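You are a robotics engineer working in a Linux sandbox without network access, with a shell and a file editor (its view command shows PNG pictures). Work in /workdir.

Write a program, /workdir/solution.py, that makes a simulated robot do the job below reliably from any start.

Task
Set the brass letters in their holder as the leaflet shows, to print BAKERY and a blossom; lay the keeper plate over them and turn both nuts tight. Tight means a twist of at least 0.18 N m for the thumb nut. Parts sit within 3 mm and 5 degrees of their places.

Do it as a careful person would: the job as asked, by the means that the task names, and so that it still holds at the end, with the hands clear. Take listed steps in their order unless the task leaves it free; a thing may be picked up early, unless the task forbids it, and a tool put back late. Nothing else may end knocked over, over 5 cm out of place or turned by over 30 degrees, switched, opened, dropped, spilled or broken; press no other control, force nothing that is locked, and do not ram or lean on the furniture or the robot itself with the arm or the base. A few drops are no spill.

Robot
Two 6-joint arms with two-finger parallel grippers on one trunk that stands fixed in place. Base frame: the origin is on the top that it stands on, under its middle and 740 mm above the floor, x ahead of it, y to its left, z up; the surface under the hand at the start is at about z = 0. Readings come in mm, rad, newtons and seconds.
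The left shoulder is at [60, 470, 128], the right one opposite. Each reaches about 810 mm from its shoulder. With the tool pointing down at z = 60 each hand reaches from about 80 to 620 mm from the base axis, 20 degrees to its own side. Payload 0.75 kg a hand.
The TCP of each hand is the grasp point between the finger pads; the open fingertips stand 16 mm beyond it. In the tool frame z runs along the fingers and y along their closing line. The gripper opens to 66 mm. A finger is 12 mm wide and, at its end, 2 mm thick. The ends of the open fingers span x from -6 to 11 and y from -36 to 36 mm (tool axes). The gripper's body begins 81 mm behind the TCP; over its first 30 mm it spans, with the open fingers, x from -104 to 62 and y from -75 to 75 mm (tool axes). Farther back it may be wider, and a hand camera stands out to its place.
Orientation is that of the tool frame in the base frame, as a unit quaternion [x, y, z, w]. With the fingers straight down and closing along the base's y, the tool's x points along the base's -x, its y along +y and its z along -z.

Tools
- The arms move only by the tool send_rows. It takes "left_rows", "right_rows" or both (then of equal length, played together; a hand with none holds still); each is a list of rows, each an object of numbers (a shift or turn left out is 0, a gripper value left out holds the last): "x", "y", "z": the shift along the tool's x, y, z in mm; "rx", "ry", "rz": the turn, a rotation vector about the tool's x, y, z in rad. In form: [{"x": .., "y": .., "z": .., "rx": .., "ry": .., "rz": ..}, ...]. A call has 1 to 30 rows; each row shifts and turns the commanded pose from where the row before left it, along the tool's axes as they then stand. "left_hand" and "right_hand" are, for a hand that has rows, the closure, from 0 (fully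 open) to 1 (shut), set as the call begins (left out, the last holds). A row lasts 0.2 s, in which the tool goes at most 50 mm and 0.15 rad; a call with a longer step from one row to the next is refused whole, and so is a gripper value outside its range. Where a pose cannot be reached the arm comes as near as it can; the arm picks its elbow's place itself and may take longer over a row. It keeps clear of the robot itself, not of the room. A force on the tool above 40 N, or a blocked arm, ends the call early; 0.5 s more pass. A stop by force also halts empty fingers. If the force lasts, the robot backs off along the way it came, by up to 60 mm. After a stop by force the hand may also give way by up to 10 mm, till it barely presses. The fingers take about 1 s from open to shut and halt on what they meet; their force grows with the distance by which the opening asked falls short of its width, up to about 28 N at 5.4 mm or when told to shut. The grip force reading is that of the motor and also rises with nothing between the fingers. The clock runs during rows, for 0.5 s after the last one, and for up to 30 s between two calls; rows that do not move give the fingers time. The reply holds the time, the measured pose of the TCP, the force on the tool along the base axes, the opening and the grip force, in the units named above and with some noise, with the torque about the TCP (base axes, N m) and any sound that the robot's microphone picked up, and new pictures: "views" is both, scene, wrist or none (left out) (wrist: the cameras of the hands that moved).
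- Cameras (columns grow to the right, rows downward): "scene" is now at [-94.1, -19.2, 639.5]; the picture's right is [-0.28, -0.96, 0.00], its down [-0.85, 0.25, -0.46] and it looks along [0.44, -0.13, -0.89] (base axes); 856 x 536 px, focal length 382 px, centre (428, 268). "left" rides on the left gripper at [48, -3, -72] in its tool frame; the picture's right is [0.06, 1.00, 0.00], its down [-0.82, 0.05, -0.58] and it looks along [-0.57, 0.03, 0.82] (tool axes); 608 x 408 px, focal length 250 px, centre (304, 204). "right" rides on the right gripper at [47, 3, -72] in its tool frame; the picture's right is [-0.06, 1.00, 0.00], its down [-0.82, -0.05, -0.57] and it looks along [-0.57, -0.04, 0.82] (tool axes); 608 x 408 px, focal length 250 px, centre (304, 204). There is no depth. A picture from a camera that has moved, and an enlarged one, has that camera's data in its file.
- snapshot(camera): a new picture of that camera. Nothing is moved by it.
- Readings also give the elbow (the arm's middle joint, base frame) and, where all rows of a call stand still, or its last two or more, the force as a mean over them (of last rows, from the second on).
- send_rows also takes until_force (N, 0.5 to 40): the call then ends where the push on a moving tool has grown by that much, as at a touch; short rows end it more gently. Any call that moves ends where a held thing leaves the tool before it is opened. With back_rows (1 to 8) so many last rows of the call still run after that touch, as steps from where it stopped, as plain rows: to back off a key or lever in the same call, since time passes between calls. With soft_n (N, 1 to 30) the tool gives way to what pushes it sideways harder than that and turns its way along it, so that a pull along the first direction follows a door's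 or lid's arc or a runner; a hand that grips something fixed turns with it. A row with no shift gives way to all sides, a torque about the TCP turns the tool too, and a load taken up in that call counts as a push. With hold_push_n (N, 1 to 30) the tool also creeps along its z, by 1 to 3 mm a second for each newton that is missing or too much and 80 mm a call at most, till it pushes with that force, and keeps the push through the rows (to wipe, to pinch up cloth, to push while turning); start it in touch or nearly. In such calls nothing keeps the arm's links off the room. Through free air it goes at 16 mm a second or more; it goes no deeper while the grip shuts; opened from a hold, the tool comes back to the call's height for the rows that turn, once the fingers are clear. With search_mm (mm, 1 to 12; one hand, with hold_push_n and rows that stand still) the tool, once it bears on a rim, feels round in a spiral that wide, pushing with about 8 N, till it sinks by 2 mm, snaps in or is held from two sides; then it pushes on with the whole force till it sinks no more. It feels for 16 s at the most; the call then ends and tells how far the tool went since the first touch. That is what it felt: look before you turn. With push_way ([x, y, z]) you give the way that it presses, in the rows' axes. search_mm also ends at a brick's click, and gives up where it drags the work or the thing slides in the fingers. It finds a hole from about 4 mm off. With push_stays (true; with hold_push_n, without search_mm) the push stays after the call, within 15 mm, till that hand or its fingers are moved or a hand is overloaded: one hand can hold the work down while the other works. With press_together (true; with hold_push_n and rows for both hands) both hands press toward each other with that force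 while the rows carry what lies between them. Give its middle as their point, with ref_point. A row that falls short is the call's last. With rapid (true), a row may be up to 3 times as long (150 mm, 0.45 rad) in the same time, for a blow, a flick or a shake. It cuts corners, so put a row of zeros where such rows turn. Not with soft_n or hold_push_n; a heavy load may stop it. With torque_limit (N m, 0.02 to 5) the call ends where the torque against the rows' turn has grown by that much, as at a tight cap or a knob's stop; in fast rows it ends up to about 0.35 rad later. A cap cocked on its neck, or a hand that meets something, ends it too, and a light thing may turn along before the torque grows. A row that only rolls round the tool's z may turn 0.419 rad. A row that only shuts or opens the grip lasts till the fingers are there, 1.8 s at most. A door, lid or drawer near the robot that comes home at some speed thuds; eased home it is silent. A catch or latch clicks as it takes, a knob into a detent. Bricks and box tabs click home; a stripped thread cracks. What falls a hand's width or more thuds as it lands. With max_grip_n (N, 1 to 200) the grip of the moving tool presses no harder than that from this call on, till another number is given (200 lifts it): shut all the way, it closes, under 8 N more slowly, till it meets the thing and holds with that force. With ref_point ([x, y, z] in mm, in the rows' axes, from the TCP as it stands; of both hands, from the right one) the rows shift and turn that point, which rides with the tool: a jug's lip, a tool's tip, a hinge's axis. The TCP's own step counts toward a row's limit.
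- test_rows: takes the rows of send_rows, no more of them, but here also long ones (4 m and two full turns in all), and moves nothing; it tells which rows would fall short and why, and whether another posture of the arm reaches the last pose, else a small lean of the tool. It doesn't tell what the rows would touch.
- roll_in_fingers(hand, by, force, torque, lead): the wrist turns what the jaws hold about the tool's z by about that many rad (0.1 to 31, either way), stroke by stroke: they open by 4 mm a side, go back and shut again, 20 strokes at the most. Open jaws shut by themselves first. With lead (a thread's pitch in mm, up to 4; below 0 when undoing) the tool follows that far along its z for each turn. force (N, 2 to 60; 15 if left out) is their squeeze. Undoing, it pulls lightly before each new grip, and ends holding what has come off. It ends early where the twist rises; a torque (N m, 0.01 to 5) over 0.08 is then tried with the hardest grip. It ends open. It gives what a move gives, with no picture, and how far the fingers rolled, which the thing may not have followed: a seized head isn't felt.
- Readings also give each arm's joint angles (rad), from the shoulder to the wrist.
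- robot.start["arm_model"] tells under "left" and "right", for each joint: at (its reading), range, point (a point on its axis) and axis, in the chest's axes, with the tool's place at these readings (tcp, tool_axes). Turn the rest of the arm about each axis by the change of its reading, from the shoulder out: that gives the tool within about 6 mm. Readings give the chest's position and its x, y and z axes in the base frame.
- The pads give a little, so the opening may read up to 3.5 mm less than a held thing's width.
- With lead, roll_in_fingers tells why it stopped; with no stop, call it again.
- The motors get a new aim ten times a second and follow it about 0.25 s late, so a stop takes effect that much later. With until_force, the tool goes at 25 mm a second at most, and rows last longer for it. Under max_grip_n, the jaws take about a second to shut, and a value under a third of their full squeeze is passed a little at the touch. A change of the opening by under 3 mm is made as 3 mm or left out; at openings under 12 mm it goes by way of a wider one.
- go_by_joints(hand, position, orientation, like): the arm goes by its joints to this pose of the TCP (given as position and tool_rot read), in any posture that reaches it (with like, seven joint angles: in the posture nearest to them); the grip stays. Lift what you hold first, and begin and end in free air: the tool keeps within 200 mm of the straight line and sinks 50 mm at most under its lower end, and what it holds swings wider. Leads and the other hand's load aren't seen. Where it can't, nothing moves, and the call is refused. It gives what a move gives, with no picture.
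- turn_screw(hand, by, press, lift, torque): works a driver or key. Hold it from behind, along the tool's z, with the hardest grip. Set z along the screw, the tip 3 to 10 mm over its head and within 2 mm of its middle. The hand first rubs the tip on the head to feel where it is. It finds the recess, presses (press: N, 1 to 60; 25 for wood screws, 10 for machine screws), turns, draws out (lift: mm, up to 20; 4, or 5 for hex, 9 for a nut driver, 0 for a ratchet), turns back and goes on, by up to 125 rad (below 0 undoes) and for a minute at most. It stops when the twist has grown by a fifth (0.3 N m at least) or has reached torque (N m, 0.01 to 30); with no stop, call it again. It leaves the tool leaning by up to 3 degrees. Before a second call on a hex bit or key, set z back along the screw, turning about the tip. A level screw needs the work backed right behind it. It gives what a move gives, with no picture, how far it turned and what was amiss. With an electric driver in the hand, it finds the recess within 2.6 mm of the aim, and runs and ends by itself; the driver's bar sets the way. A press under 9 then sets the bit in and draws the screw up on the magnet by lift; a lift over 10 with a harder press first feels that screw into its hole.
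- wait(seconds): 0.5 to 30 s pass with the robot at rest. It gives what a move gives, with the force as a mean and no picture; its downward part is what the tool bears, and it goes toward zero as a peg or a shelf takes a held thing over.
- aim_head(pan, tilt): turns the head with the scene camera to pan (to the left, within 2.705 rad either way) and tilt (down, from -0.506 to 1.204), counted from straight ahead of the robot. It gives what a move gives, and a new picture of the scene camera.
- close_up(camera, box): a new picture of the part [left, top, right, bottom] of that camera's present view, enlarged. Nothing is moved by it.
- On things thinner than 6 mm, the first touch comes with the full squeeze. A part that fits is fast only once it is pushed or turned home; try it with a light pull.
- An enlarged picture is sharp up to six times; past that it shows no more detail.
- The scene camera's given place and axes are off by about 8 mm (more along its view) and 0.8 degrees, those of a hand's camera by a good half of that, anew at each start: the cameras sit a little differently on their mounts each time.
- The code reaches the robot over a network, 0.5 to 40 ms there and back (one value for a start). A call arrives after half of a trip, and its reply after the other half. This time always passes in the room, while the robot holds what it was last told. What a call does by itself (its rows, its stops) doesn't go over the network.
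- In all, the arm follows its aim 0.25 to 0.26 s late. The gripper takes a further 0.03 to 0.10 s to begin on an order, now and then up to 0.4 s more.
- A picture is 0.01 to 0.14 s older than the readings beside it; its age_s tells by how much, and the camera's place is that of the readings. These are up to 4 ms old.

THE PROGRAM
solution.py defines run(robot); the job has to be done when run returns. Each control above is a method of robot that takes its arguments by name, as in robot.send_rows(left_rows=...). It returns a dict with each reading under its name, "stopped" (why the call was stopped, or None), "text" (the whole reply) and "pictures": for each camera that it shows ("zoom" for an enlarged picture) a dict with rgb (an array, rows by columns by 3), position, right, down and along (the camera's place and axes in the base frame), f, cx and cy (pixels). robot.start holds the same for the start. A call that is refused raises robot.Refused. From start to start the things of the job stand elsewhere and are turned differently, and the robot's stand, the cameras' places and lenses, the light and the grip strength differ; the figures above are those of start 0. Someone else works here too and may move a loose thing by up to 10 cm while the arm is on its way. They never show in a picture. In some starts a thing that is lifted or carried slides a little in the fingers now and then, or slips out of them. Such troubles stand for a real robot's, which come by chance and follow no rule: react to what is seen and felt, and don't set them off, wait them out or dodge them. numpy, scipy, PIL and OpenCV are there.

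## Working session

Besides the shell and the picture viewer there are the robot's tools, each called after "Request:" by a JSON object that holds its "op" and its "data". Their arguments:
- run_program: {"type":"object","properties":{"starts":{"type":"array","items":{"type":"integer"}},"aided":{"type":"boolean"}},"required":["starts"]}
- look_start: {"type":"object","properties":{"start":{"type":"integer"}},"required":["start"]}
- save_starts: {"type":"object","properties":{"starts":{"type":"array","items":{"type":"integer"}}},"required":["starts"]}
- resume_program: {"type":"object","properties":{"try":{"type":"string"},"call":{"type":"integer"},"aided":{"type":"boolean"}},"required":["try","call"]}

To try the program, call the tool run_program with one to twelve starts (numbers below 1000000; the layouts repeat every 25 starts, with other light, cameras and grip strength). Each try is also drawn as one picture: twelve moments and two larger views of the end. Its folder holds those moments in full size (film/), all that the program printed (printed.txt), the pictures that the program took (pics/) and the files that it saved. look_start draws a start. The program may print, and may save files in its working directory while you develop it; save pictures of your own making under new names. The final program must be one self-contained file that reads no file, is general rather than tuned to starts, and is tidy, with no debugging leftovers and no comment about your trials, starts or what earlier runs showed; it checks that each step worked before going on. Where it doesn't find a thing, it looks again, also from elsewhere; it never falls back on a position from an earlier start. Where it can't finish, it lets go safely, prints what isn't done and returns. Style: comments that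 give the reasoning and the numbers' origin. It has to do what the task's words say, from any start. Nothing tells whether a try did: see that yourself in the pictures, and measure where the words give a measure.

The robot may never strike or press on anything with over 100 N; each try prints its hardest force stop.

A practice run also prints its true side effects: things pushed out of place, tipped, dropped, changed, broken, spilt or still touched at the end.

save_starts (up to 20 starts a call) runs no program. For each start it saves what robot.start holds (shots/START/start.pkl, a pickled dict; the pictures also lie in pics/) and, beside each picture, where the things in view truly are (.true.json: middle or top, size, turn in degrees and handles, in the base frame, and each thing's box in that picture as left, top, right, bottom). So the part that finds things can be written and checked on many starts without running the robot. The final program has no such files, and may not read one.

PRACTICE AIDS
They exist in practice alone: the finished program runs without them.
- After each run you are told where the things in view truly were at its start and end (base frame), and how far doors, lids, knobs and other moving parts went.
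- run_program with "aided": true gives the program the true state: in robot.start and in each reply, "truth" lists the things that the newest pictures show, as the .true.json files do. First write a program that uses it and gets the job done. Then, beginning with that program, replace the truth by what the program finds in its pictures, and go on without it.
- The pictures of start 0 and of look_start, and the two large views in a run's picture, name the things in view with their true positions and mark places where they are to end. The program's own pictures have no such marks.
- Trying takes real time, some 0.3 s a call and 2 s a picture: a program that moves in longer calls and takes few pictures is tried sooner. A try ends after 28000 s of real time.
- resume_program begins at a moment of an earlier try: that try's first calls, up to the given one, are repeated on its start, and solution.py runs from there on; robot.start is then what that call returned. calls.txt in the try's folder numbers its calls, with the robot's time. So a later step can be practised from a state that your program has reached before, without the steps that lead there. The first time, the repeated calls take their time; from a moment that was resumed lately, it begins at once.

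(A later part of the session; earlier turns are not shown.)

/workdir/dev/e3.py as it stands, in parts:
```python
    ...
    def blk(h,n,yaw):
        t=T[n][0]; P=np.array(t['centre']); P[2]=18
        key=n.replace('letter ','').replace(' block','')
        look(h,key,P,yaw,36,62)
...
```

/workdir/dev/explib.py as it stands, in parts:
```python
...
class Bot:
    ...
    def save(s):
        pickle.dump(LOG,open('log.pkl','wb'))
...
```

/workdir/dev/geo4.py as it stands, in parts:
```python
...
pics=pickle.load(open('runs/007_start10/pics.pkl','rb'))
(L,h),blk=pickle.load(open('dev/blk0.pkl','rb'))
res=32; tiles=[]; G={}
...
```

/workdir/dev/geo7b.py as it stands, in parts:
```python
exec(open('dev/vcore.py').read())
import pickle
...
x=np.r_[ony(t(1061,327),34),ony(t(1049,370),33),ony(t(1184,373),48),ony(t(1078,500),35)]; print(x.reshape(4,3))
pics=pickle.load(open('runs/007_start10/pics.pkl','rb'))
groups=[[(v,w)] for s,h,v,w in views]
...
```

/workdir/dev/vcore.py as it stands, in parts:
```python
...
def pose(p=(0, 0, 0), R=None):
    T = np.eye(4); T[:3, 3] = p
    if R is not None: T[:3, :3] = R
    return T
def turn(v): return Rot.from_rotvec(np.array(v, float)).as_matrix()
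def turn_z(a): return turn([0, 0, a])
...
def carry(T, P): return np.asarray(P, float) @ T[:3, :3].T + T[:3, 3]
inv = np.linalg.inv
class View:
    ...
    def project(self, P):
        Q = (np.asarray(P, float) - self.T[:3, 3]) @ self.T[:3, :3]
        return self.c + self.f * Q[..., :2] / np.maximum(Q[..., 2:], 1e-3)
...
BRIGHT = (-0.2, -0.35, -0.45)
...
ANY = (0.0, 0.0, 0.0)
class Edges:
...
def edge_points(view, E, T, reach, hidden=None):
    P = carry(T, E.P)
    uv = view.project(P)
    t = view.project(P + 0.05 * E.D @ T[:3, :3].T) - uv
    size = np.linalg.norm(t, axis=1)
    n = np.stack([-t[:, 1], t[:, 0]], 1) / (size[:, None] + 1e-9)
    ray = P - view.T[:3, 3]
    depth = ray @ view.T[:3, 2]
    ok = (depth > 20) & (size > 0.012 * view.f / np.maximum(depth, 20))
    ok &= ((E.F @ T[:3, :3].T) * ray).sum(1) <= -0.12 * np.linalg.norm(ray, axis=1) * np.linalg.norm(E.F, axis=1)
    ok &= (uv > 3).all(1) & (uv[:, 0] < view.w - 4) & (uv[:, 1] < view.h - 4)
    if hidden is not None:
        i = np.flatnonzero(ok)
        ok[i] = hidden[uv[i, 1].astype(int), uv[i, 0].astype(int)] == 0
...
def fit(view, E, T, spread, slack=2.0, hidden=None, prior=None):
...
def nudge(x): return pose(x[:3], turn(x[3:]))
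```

View /workdir/pics/m.png

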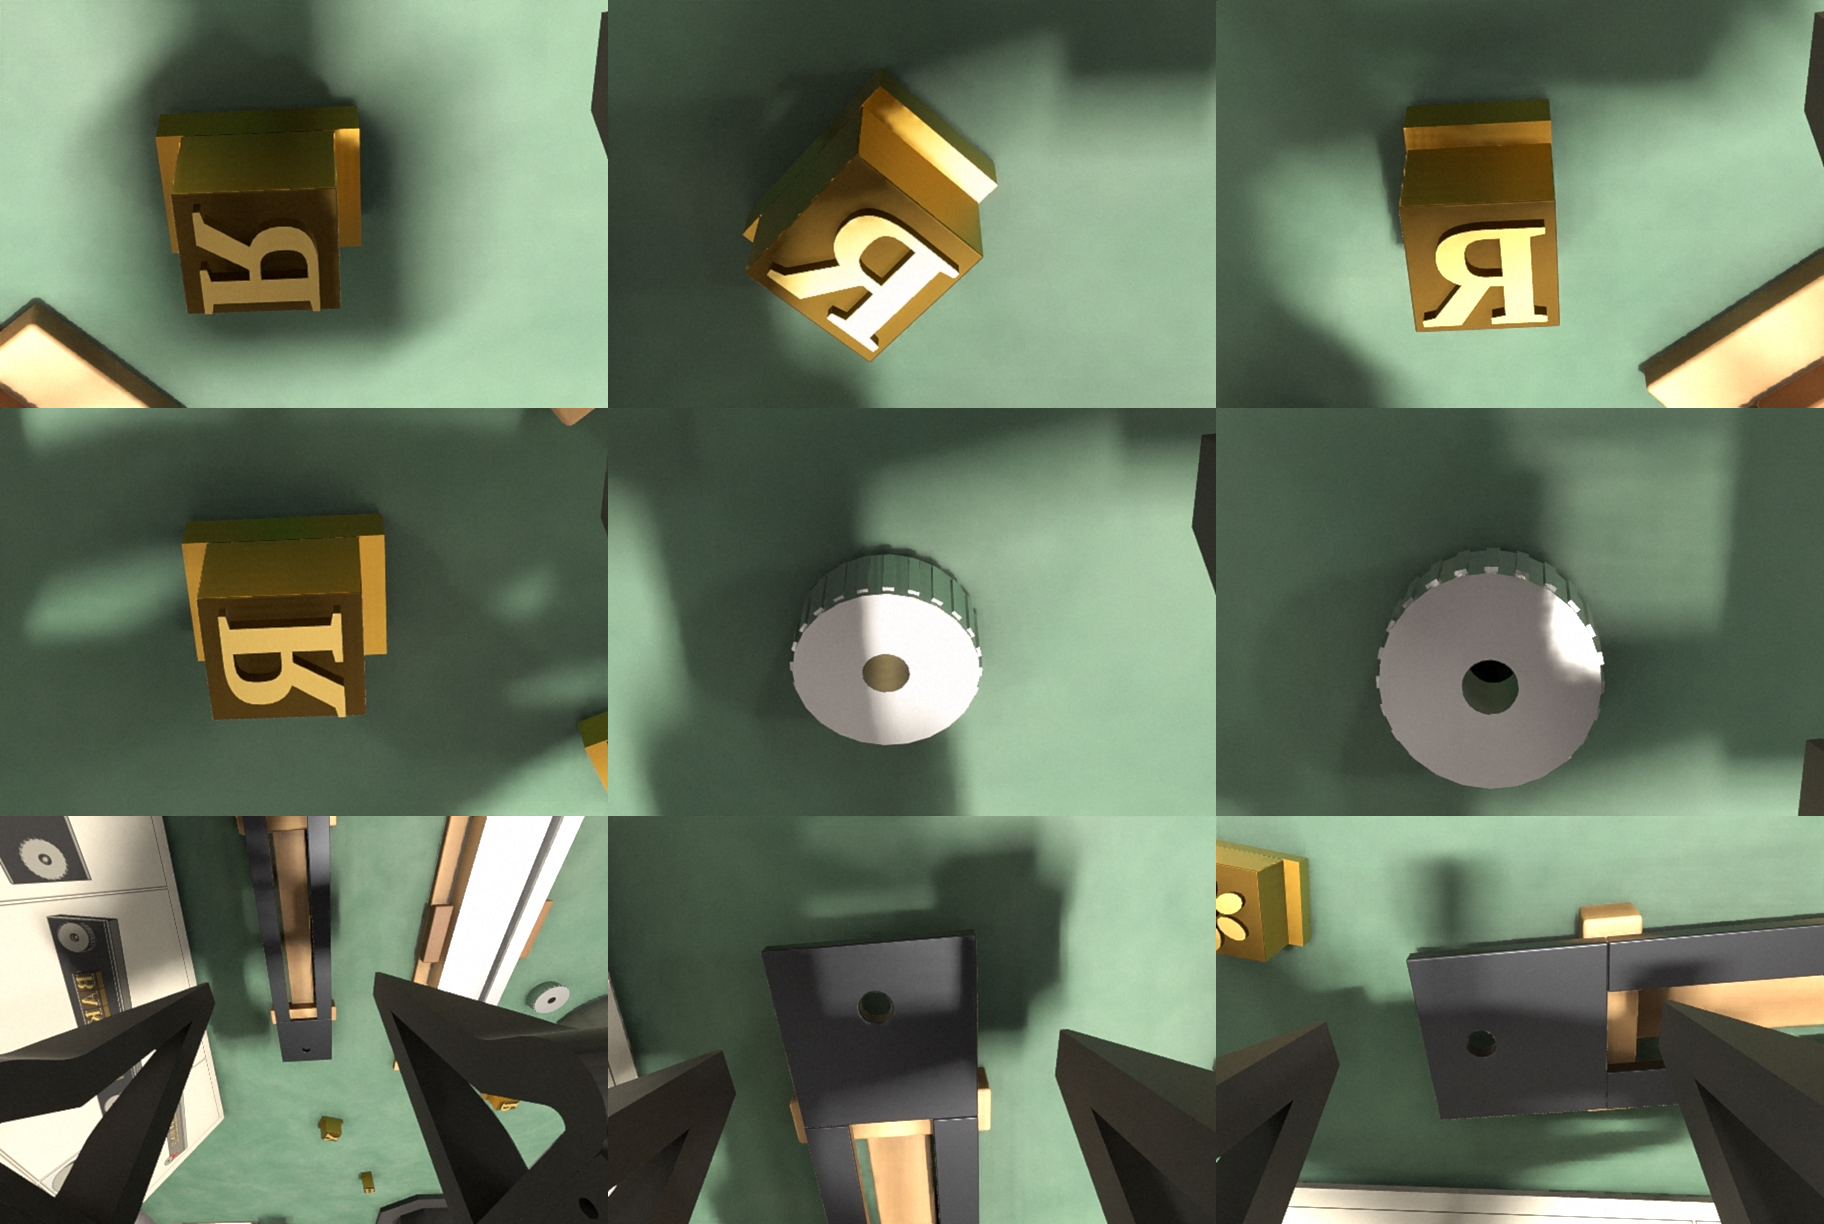

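View /workdir/pics/m2.png

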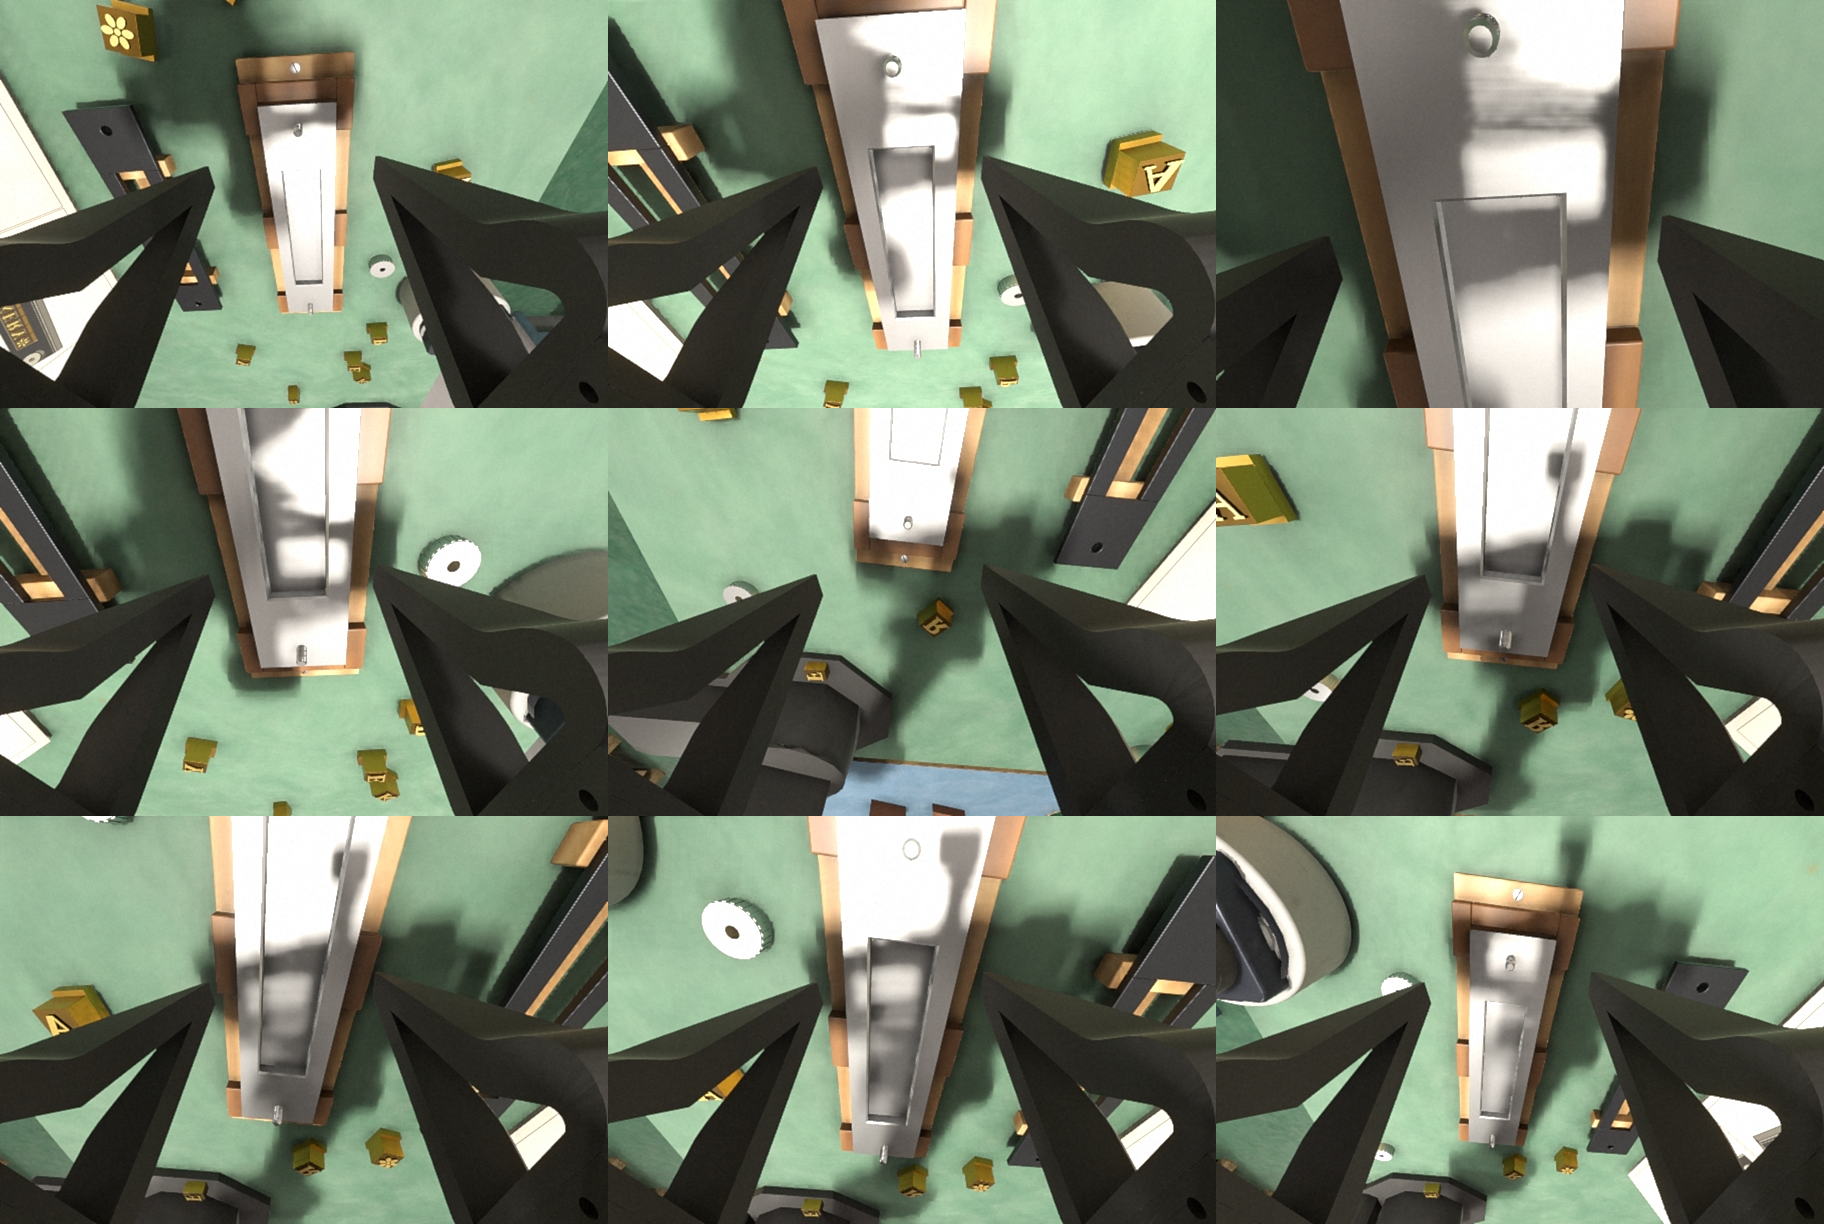

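```bash
cd /workdir; cat > dev/glyphs.py <<'E'
GLYPHS = {
    'B': (18.0, '-6.9,-5.9 -7.45,-4.7 -7.65,-3.4 -7.55,-2.05 -6.9,-0.8 -6.15,-0.2 -5.25,0.2 -3.65,0.6 -5.4,1.8 '
                '-6.25,3.1 -6.4,4.4 -6.3,5.35 -5.75,6.55 -4.7,7.35 -2.9,7.9 0,8 7.6,8 7.6,7 5.6,6.6 5.6,-6.6 '
                '7.6,-7 7.6,-8 -1.8,-8 -3.95,-7.65 -5.7,-6.95;'
                '-2.55,-6.15 -1.4,-6.55 1.7,-6.55 1.7,-0.25 -1.5,-0.25 -3,-1.05 -3.55,-2.55 -3.5,-4.15 -3.2,-5.3;'
                '-1.5,1.65 -0.5,1.3 1.7,1.3 1.7,6.55 -0.8,6.55 -1.6,6.15 -2.1,5.5 -2.35,4 -2.05,2.25'),
    'A': (19.8, '-8.55,-8 -8.55,-7 -7.35,-6.65 -1.75,8 1.75,8 7.35,-6.65 8.55,-7 8.55,-8 3.65,-8 3.65,-7 '
                '5.65,-6.65 4.2,-2.7 -1.7,-2.7 -3.2,-6.65 -1.45,-7 -1.45,-8;-1.25,-1.3 3.7,-1.3 1.2,5.45'),
    'K': (21.2, '-9.2,-8 -9.2,-7 -7.65,-6.6 -0.75,2.15 -5.95,6.6 -7.9,7 -7.9,8 -2.3,8 -2.3,7 -3.6,6.65 3.35,0.5 '
                '3.35,6.6 1.3,7 1.3,8 9.2,8 9.2,7 7.2,6.6 7.2,-6.6 9.2,-7 9.2,-8 1.1,-8 1.1,-7 3.35,-6.6 '
                '3.35,-1.55 2.05,-0.4 -3.85,-8'),
    'E': (17.4, '-7.2,-8 -7.35,-3.3 -6.05,-3.3 -5.35,-6.35 1.45,-6.5 1.45,-0.6 -2.55,-0.6 -2.95,-2.4 -4.2,-2.4 '
                '-4.2,2.7 -2.95,2.7 -2.55,0.95 1.45,0.95 1.45,6.55 -4.65,6.45 -5.1,3.8 -6.3,3.8 -6.3,8 7.35,8 '
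                '7.35,7 5.35,6.6 5.35,-6.6 7.35,-7 7.35,-8'),
    'R': (20.2, '8.55,-8 0.75,-8 0.75,-7 2.8,-6.6 2.8,-1.3 0.95,-1.3 -3.5,-8 -8.75,-8 -8.75,-7 -7,-6.6 -2.9,-1 '
                '-4.9,0.2 -5.75,1.8 -5.95,3.05 -5.9,4.55 -5.5,5.65 -4.75,6.55 -3.3,7.4 -0.8,8 8.75,8 8.75,7 '
                '6.75,6.6 6.75,-6.6 8.55,-7;'
                '-0.9,0.5 0.3,0.2 2.8,0.2 2.8,6.55 0.6,6.55 -0.4,6.4 -1.35,5.95 -1.8,5.35 -2.05,4.5 -2.1,2.75 -1.75,1.35'),
    'Y': (19.7, '-4.65,-8 -4.65,-7 -2.1,-6.6 -2.1,-1.8 -6.7,6.65 -8.5,7 -8.5,8 -2.85,8 -2.85,7 -4.75,6.65 -1.3,0.3 '
                '2.2,6.65 0.15,7 0.15,8 8.5,8 8.5,7 6.65,6.65 1.85,-1.8 1.85,-6.6 4.4,-7 4.4,-8'),
    'P': (16.7, '-1.65,-8 -1.65,-7 1,-6.6 1,-1.85 -2.95,-1.65 -4.55,-1.15 -5.7,-0.35 -6.5,0.75 -6.95,2.35 '
                '-6.95,4.1 -6.45,5.8 -5.1,7.1 -2.9,7.85 -0.7,8 6.95,8 6.95,7 4.9,6.6 4.9,-6.6 6.75,-7 6.75,-8;'
                '1,-0.35 1,6.55 -0.55,6.55 -1.7,6.2 -2.4,5.65 -2.8,4.75 -2.95,2.6 -2.65,1.05 -1.95,0.2 -1.1,-0.2'),
    'F': (16.4, '-1.9,-8 -1.9,-7 0.9,-6.6 0.9,-1 -3.1,-1 -3.5,-2.8 -4.75,-2.8 -4.75,2.3 -3.5,2.3 -3.1,0.55 '
                '0.9,0.55 0.9,6.55 -5.15,6.45 -5.6,3.8 -6.8,3.8 -6.8,8 6.8,8 6.8,7 4.8,6.6 4.8,-6.6 6.8,-7 6.8,-8'),
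}
def oval(a, b, n=16, at=(0, 0), angle=0.0):
    t = -np.arange(n) * 2 * np.pi / n
    return (np.stack([a * np.cos(t), b * np.sin(t)], 1) + at) @ turn_z(angle)[:2, :2].T
def glyph(name):
    if name == 'blossom':
        return 20.2, [oval(1.72, 1.72)] + [oval(3.1, 2.08, at=(5.58, 0), angle=k * np.pi / 3) for k in range(6)]
    width, text = GLYPHS[name]
    return width, [np.array([p.split(',') for p in loop.split()], float) for loop in text.split(';')]
def lifted(xy, z): return np.c_[xy, np.full(len(xy), z)]
def box(a, b, z): return np.array([(-a, -b, z), (-a, b, z), (a, b, z), (a, -b, z)], float)
UP = (0, 0, 1)
E
cat > dev/bundle.py <<'E'
exec(open('dev/vcore.py').read()); exec(open('dev/glyphs.py').read())
import pickle
from PIL import Image
np.set_printoptions(precision=2,suppress=True,linewidth=200)
def draw(v,E,T,im=None,o=None):
    im=(255*(v.rgb/255)**0.7).astype(np.uint8).copy() if im is None else im
    g=edge_points(v,E,T,2)
    if g is None: return im
    for u in g[1]: cv2.circle(im,tuple(np.int32(u*16)),12,(255,0,255),-1,cv2.LINE_AA,4)
    return im
def bundle(items,x0,names,rounds=4,slack=1.0,sd=None):
    """items: [view, modelfn(x)->parts, T, hidden]"""
    x=np.array(x0,float); x00=x.copy()
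    for it in range(rounds):
        H=np.diag(1/np.array(sd if sd is not None else np.ones(len(x)))**2*0.05); g=H@(x00-x); sc=[]
        for item in items:
            v,fn,T,hid=item; E=Edges(fn(x)); T,q,o=fit(v,E,T,[10,10,10,.1,.1,.1],slack if it==0 else 0.4,hid); item[2]=T; sc.append(q)
            if o is None: continue
            i=o['i']; uv=v.project(carry(T,E.P[i])); r=((o['pts']-uv)*o['n']).sum(1); J=[]
            for k in range(6): J.append(((v.project(carry(T@nudge(np.eye(6)[k]*1e-4),E.P[i]))-uv)*o['n']).sum(1)*1e4)
            for k in range(len(x)):
                P2=Edges(fn(x+np.eye(len(x))[k]*1e-5)).P
                J.append(((v.project(carry(T,P2[i]))-uv)*o['n']).sum(1)*1e5 if len(P2)==len(E.P) else 0*r)
            J=np.array(J).T; A=(J.T*o['w'])@J; A[:6,:6]+=np.diag([.01]*3+[100]*3); b=(J.T*o['w'])@r
            S=A[6:,:6]@np.linalg.inv(A[:6,:6]); H=H+A[6:,6:]-S@A[:6,6:]; g=g+b[6:]-S@b[:6]
        x=x+np.linalg.solve(H,g)
        print(' '.join(f'{n}={a:.3f}' for n,a in zip(names,x)),np.array(sc))
    print('sd',np.sqrt(np.diag(np.linalg.inv(H)))*0.5)
    return x
def pnp(v,P,uv):
    K=np.array([[v.f,0,v.c[0]],[0,v.f,v.c[1]],[0,0,1]])
    ok,r,t=cv2.solvePnP(np.array(P,float),np.array(uv,float),K,None,flags=cv2.SOLVEPNP_SQPNP)
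    return v.T@pose(t.ravel(),turn(r.ravel()))
def sheet(tiles,cols=3,out='pics/m.png'):
    tiles=list(tiles)+[tiles[0]*0]*(-len(tiles)%cols)
    Image.fromarray(np.vstack([np.hstack(tiles[i:i+cols]) for i in range(0,len(tiles),cols)])).save(out)
E
cat > dev/geo8.py <<'E'
exec(open('dev/bundle.py').read())
p7=pickle.load(open('runs/007_start10/pics.pkl','rb')); p8=pickle.load(open('runs/008_start35/pics.pkl','rb'))
names=['gs','L','zface','zfl','F']+list('BAKERY')+['blossom','P']
def parts(name):
  def fn(x):
    gs,L,zf,zl,F=x[:5]; w=x[names.index(name)]/2; out=[(lifted(l*gs,23),BRIGHT,True,0.5,UP) for l in glyph(name)[1]]
    out.append((box(w,L/2,zf),ANY,True,0.7,UP))
    for s in (1,-1):
        f=(0,s,0); g=(s,0,0)
        out+=[([(-w,s*F/2,zl),(w,s*F/2,zl)],ANY,False,0.7,f),([(-w,s*F/2,0),(w,s*F/2,0)],ANY,False,0.7,f),([(-w,s*L/2,zl),(w,s*L/2,zl)],ANY,False,0.7,f),
              ([(s*w,-F/2,0),(s*w,F/2,0)],ANY,False,0.7,g)]
        for t in (1,-1):
            out+=[([(t*w,s*F/2,0),(t*w,s*F/2,zl)],ANY,False,0.7,f),([(t*w,s*F/2,0),(t*w,s*F/2,zl)],ANY,False,0.7,(t,0,0)),
                  ([(t*w,s*L/2,zl),(t*w,s*F/2,zl)],ANY,False,0.7,(t,0,0)),([(t*w,s*L/2,zl),(t*w,s*L/2,zf)],ANY,False,0.7,f),([(t*w,s*L/2,zl),(t*w,s*L/2,zf)],ANY,False,0.7,(t,0,0)),
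                  ([(t*w,s*F/2,zl),(t*w,s*F/2-s*2,zl)],ANY,False,0.7,UP)]
    return out
  return fn
items=[]
(L,h),blk=pickle.load(open('dev/blk0.pkl','rb'))
for k,(w,T) in blk.items():
    n=k if k=='blossom' else k.upper(); items.append([View(p7[k]),parts(n),T@pose((0,0,-21)),None])
c=[(-10.1,10.65,21),(10.1,10.65,21),(10.1,-10.65,21),(-10.1,-10.65,21)]
for k,uv in (('r0',[(336,187),(340,307),(188,313),(173,194)]),('r1',[(252,157),(375,256),(263,361),(138,271)]),('r2',[(184,206),(340,201),(343,325),(201,331)]),('r4',[(213,311),(197,191),(360,184),(365,306)])):
    v=View(p8[k]); T=pnp(v,c,uv); items.append([v,parts('R'),T,None])
x=bundle(items,[0.99,21.3,21,8,28]+[glyph(n)[0] for n in names[5:]],names,6,0.6,sd=[.1,1,1,1,1e-4]+[1]*8)
for v,fn,T,_ in items: print(T[:3,3],np.degrees(T[:2,2]))
sheet([draw(v,Edges(fn(x)),T) for v,fn,T,_ in items[6:]])
E
python3 dev/geo8.py
```

```text
gs=0.987 L=21.300 zface=21.027 zfl=7.894 F=28.000 B=17.952 A=19.759 K=21.182 E=17.370 R=20.139 Y=19.579 blossom=20.281 P=16.714 [0.43 0.49 0.42 0.34 0.39 0.48 0.42 0.41 0.45 0.48 0.48 0.48]
gs=0.985 L=21.290 zface=21.038 zfl=7.820 F=28.000 B=17.930 A=19.695 K=21.164 E=17.357 R=20.114 Y=19.516 blossom=20.298 P=16.707 [0.42 0.5  0.42 0.34 0.39 0.49 0.44 0.41 0.45 0.48 0.47 0.49]
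gs=0.979 L=21.214 zface=21.083 zfl=7.678 F=28.000 B=17.859 A=19.565 K=21.084 E=17.292 R=20.001 Y=19.417 blossom=20.236 P=16.647 [0.41 0.53 0.41 0.34 0.4  0.49 0.45 0.41 0.45 0.48 0.51 0.49]
gs=0.975 L=21.162 zface=21.094 zfl=7.587 F=28.000 B=17.814 A=19.485 K=21.034 E=17.250 R=19.941 Y=19.356 blossom=20.196 P=16.607 [0.42 0.53 0.41 0.34 0.4  0.5  0.45 0.41 0.45 0.5  0.53 0.5 ]
gs=0.972 L=21.123 zface=21.084 zfl=7.538 F=28.000 B=17.778 A=19.439 K=20.999 E=17.217 R=19.904 Y=19.307 blossom=20.163 P=16.576 [0.41 0.53 0.4  0.35 0.4  0.49 0.44 0.41 0.46 0.51 0.51 0.51]
gs=0.970 L=21.099 zface=21.071 zfl=7.508 F=28.000 B=17.757 A=19.414 K=20.980 E=17.198 R=19.884 Y=19.278 blossom=20.139 P=16.557 [0.41 0.5  0.4  0.34 0.41 0.49 0.44 0.41 0.46 0.53 0.51 0.52]
sd [0.   0.02 0.03 0.04 0.   0.02 0.03 0.03 0.02 0.02 0.03 0.03 0.03]
[196.41 286.05  -0.61] [1.07 6.78]
[  29.22 -157.5    -3.36] [1.87 6.2 ]
[ 73.86 204.13  -0.39] [6.88 5.01]
[ 90.91 160.37  -0.66] [ 3.5  -0.88]
[ 190.95 -292.88   -5.71] [-3.17 -2.51]
[276.22 147.83  -0.71] [-4.2  1.7]
[ 253.95 -267.32   -6.1 ] [-1.16 -4.87]
[63.63 77.82  1.03] [2.05 0.77]
[ 193.41 -291.93   -3.99] [-0.04  0.16]
[ 198.11 -293.25   -3.93] [-0.44 -1.9 ]
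[ 200.12 -298.67   -1.06] [-2.78 -3.14]
[ 193.59 -303.47   -2.37] [-2.4   0.67]
```

View /workdir/pics/m.png

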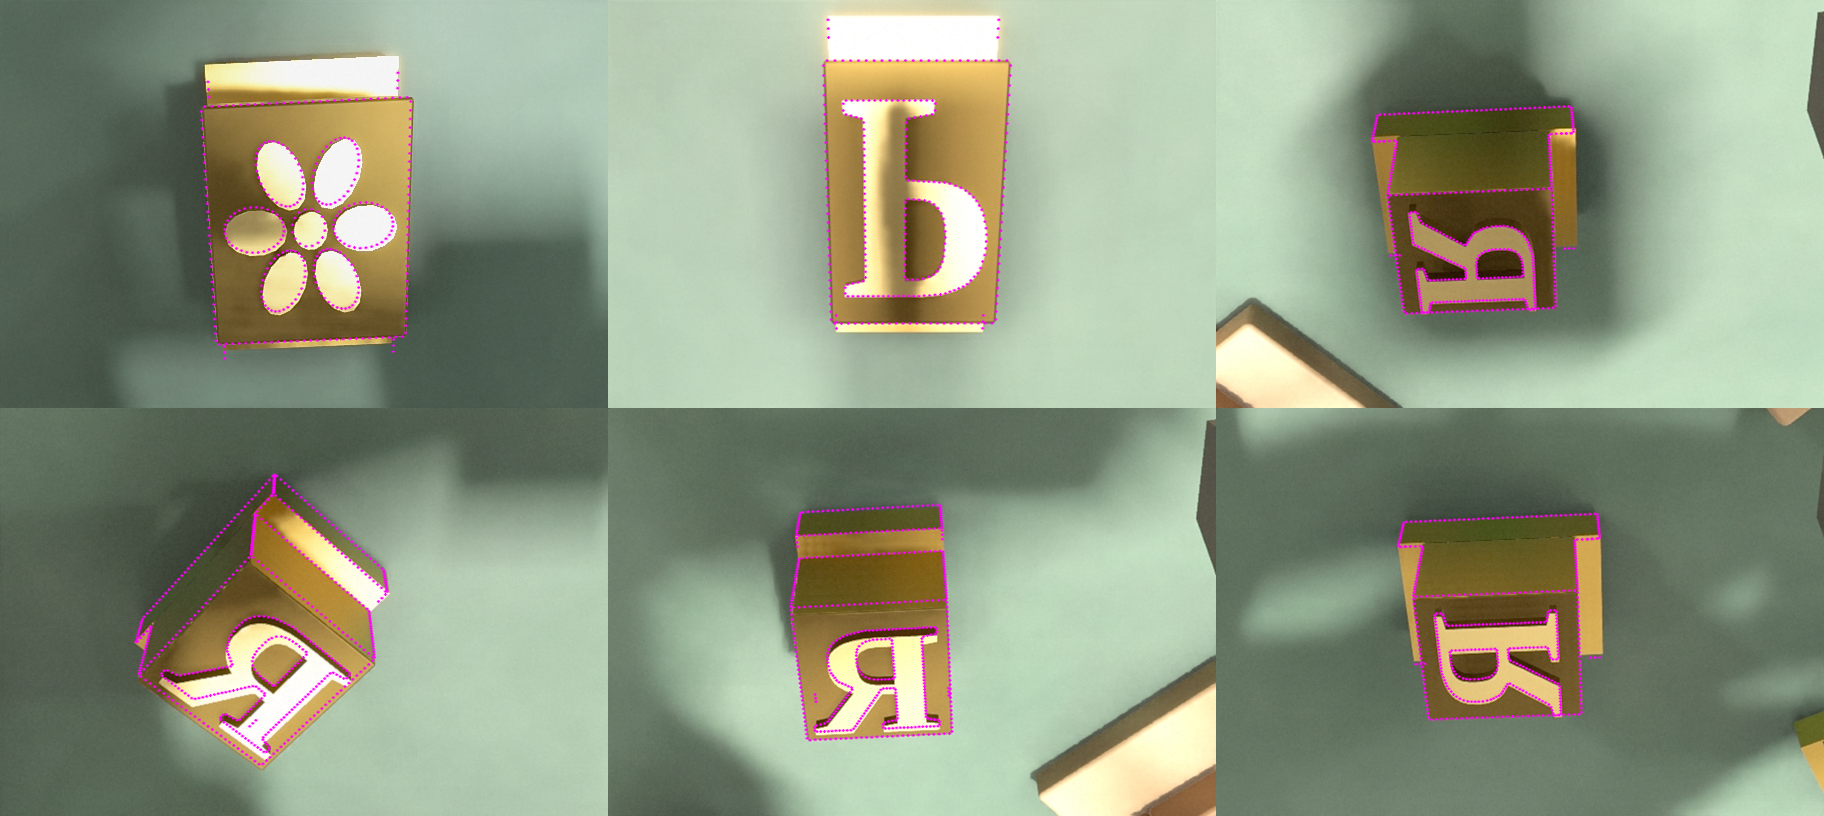

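```bash
cd /workdir; sed -i 's/n = np.stack(\[-t\[:, 1\], t\[:, 0\]\], 1) \/ (size/n = np.stack([t[:, 1], -t[:, 0]], 1) \/ (size/' dev/vcore.py
python3 - <<'E'
s=open('dev/geo8.py').read()
s=s.replace("([(-w,s*F/2,zl),(w,s*F/2,zl)],ANY,False,0.7,f)","([(-w,s*F/2,zl),(w,s*F/2,zl)],ANY,False,0.7,(0,s*1.0,0.3))")
open('dev/geo8.py','w').write(s)
E
python3 dev/geo8.py
```

```text
gs=0.984 L=21.239 zface=20.927 zfl=7.985 F=28.000 B=17.937 A=19.784 K=21.099 E=17.453 R=20.134 Y=19.603 blossom=20.174 P=16.663 [0.99 0.98 0.99 0.99 0.91 0.95 0.94 0.99 0.9  0.81 0.86 0.87]
gs=0.981 L=21.210 zface=20.857 zfl=7.809 F=28.000 B=17.911 A=19.768 K=21.057 E=17.443 R=20.082 Y=19.564 blossom=20.162 P=16.639 [0.99 0.99 0.99 0.99 0.92 0.94 0.94 0.99 0.91 0.78 0.86 0.92]
gs=0.979 L=21.179 zface=20.820 zfl=7.653 F=28.000 B=17.885 A=19.742 K=21.026 E=17.422 R=20.038 Y=19.536 blossom=20.146 P=16.616 [0.99 0.98 0.99 0.99 0.92 0.95 0.95 0.99 0.9  0.83 0.86 0.92]
gs=0.978 L=21.153 zface=20.799 zfl=7.531 F=28.000 B=17.862 A=19.715 K=21.000 E=17.405 R=20.009 Y=19.502 blossom=20.141 P=16.598 [0.99 0.98 0.99 0.99 0.92 0.96 0.95 0.99 0.91 0.84 0.88 0.93]
gs=0.974 L=21.087 zface=20.792 zfl=7.337 F=28.000 B=17.804 A=19.653 K=20.934 E=17.360 R=19.891 Y=19.438 blossom=20.089 P=16.549 [0.99 0.96 0.99 0.99 0.92 0.97 0.96 0.99 0.92 0.83 0.89 0.94]
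gs=0.973 L=21.060 zface=20.795 zfl=7.262 F=28.000 B=17.781 A=19.629 K=20.902 E=17.343 R=19.808 Y=19.415 blossom=20.074 P=16.528 [0.98 0.96 0.98 0.99 0.95 0.98 0.96 0.99 0.93 0.85 0.92 0.94]
sd [0.   0.01 0.01 0.03 0.   0.02 0.02 0.02 0.01 0.01 0.02 0.02 0.02]
[196.31 288.21   0.27] [1.22 0.85]
[  29.67 -154.89   -5.24] [ 0.28 -0.56]
[ 75.77 205.91   0.02] [ 1.43 -0.02]
[ 91.68 160.15  -0.05] [1.34 0.15]
[ 189.51 -293.22   -5.32] [ 0.98 -1.54]
[274.1  147.8    0.56] [1.49 1.65]
[ 253.74 -269.03   -4.95] [-0.98 -0.15]
[63.67 77.9   1.48] [1.93 0.51]
[ 193.73 -292.44   -3.  ] [0.15 0.46]
[ 197.79 -294.65   -1.12] [ 0.25 -0.01]
[ 199.16 -299.62   -0.28] [ 0.03 -0.25]
[ 193.31 -303.08   -1.82] [-1.54 -0.38]
```

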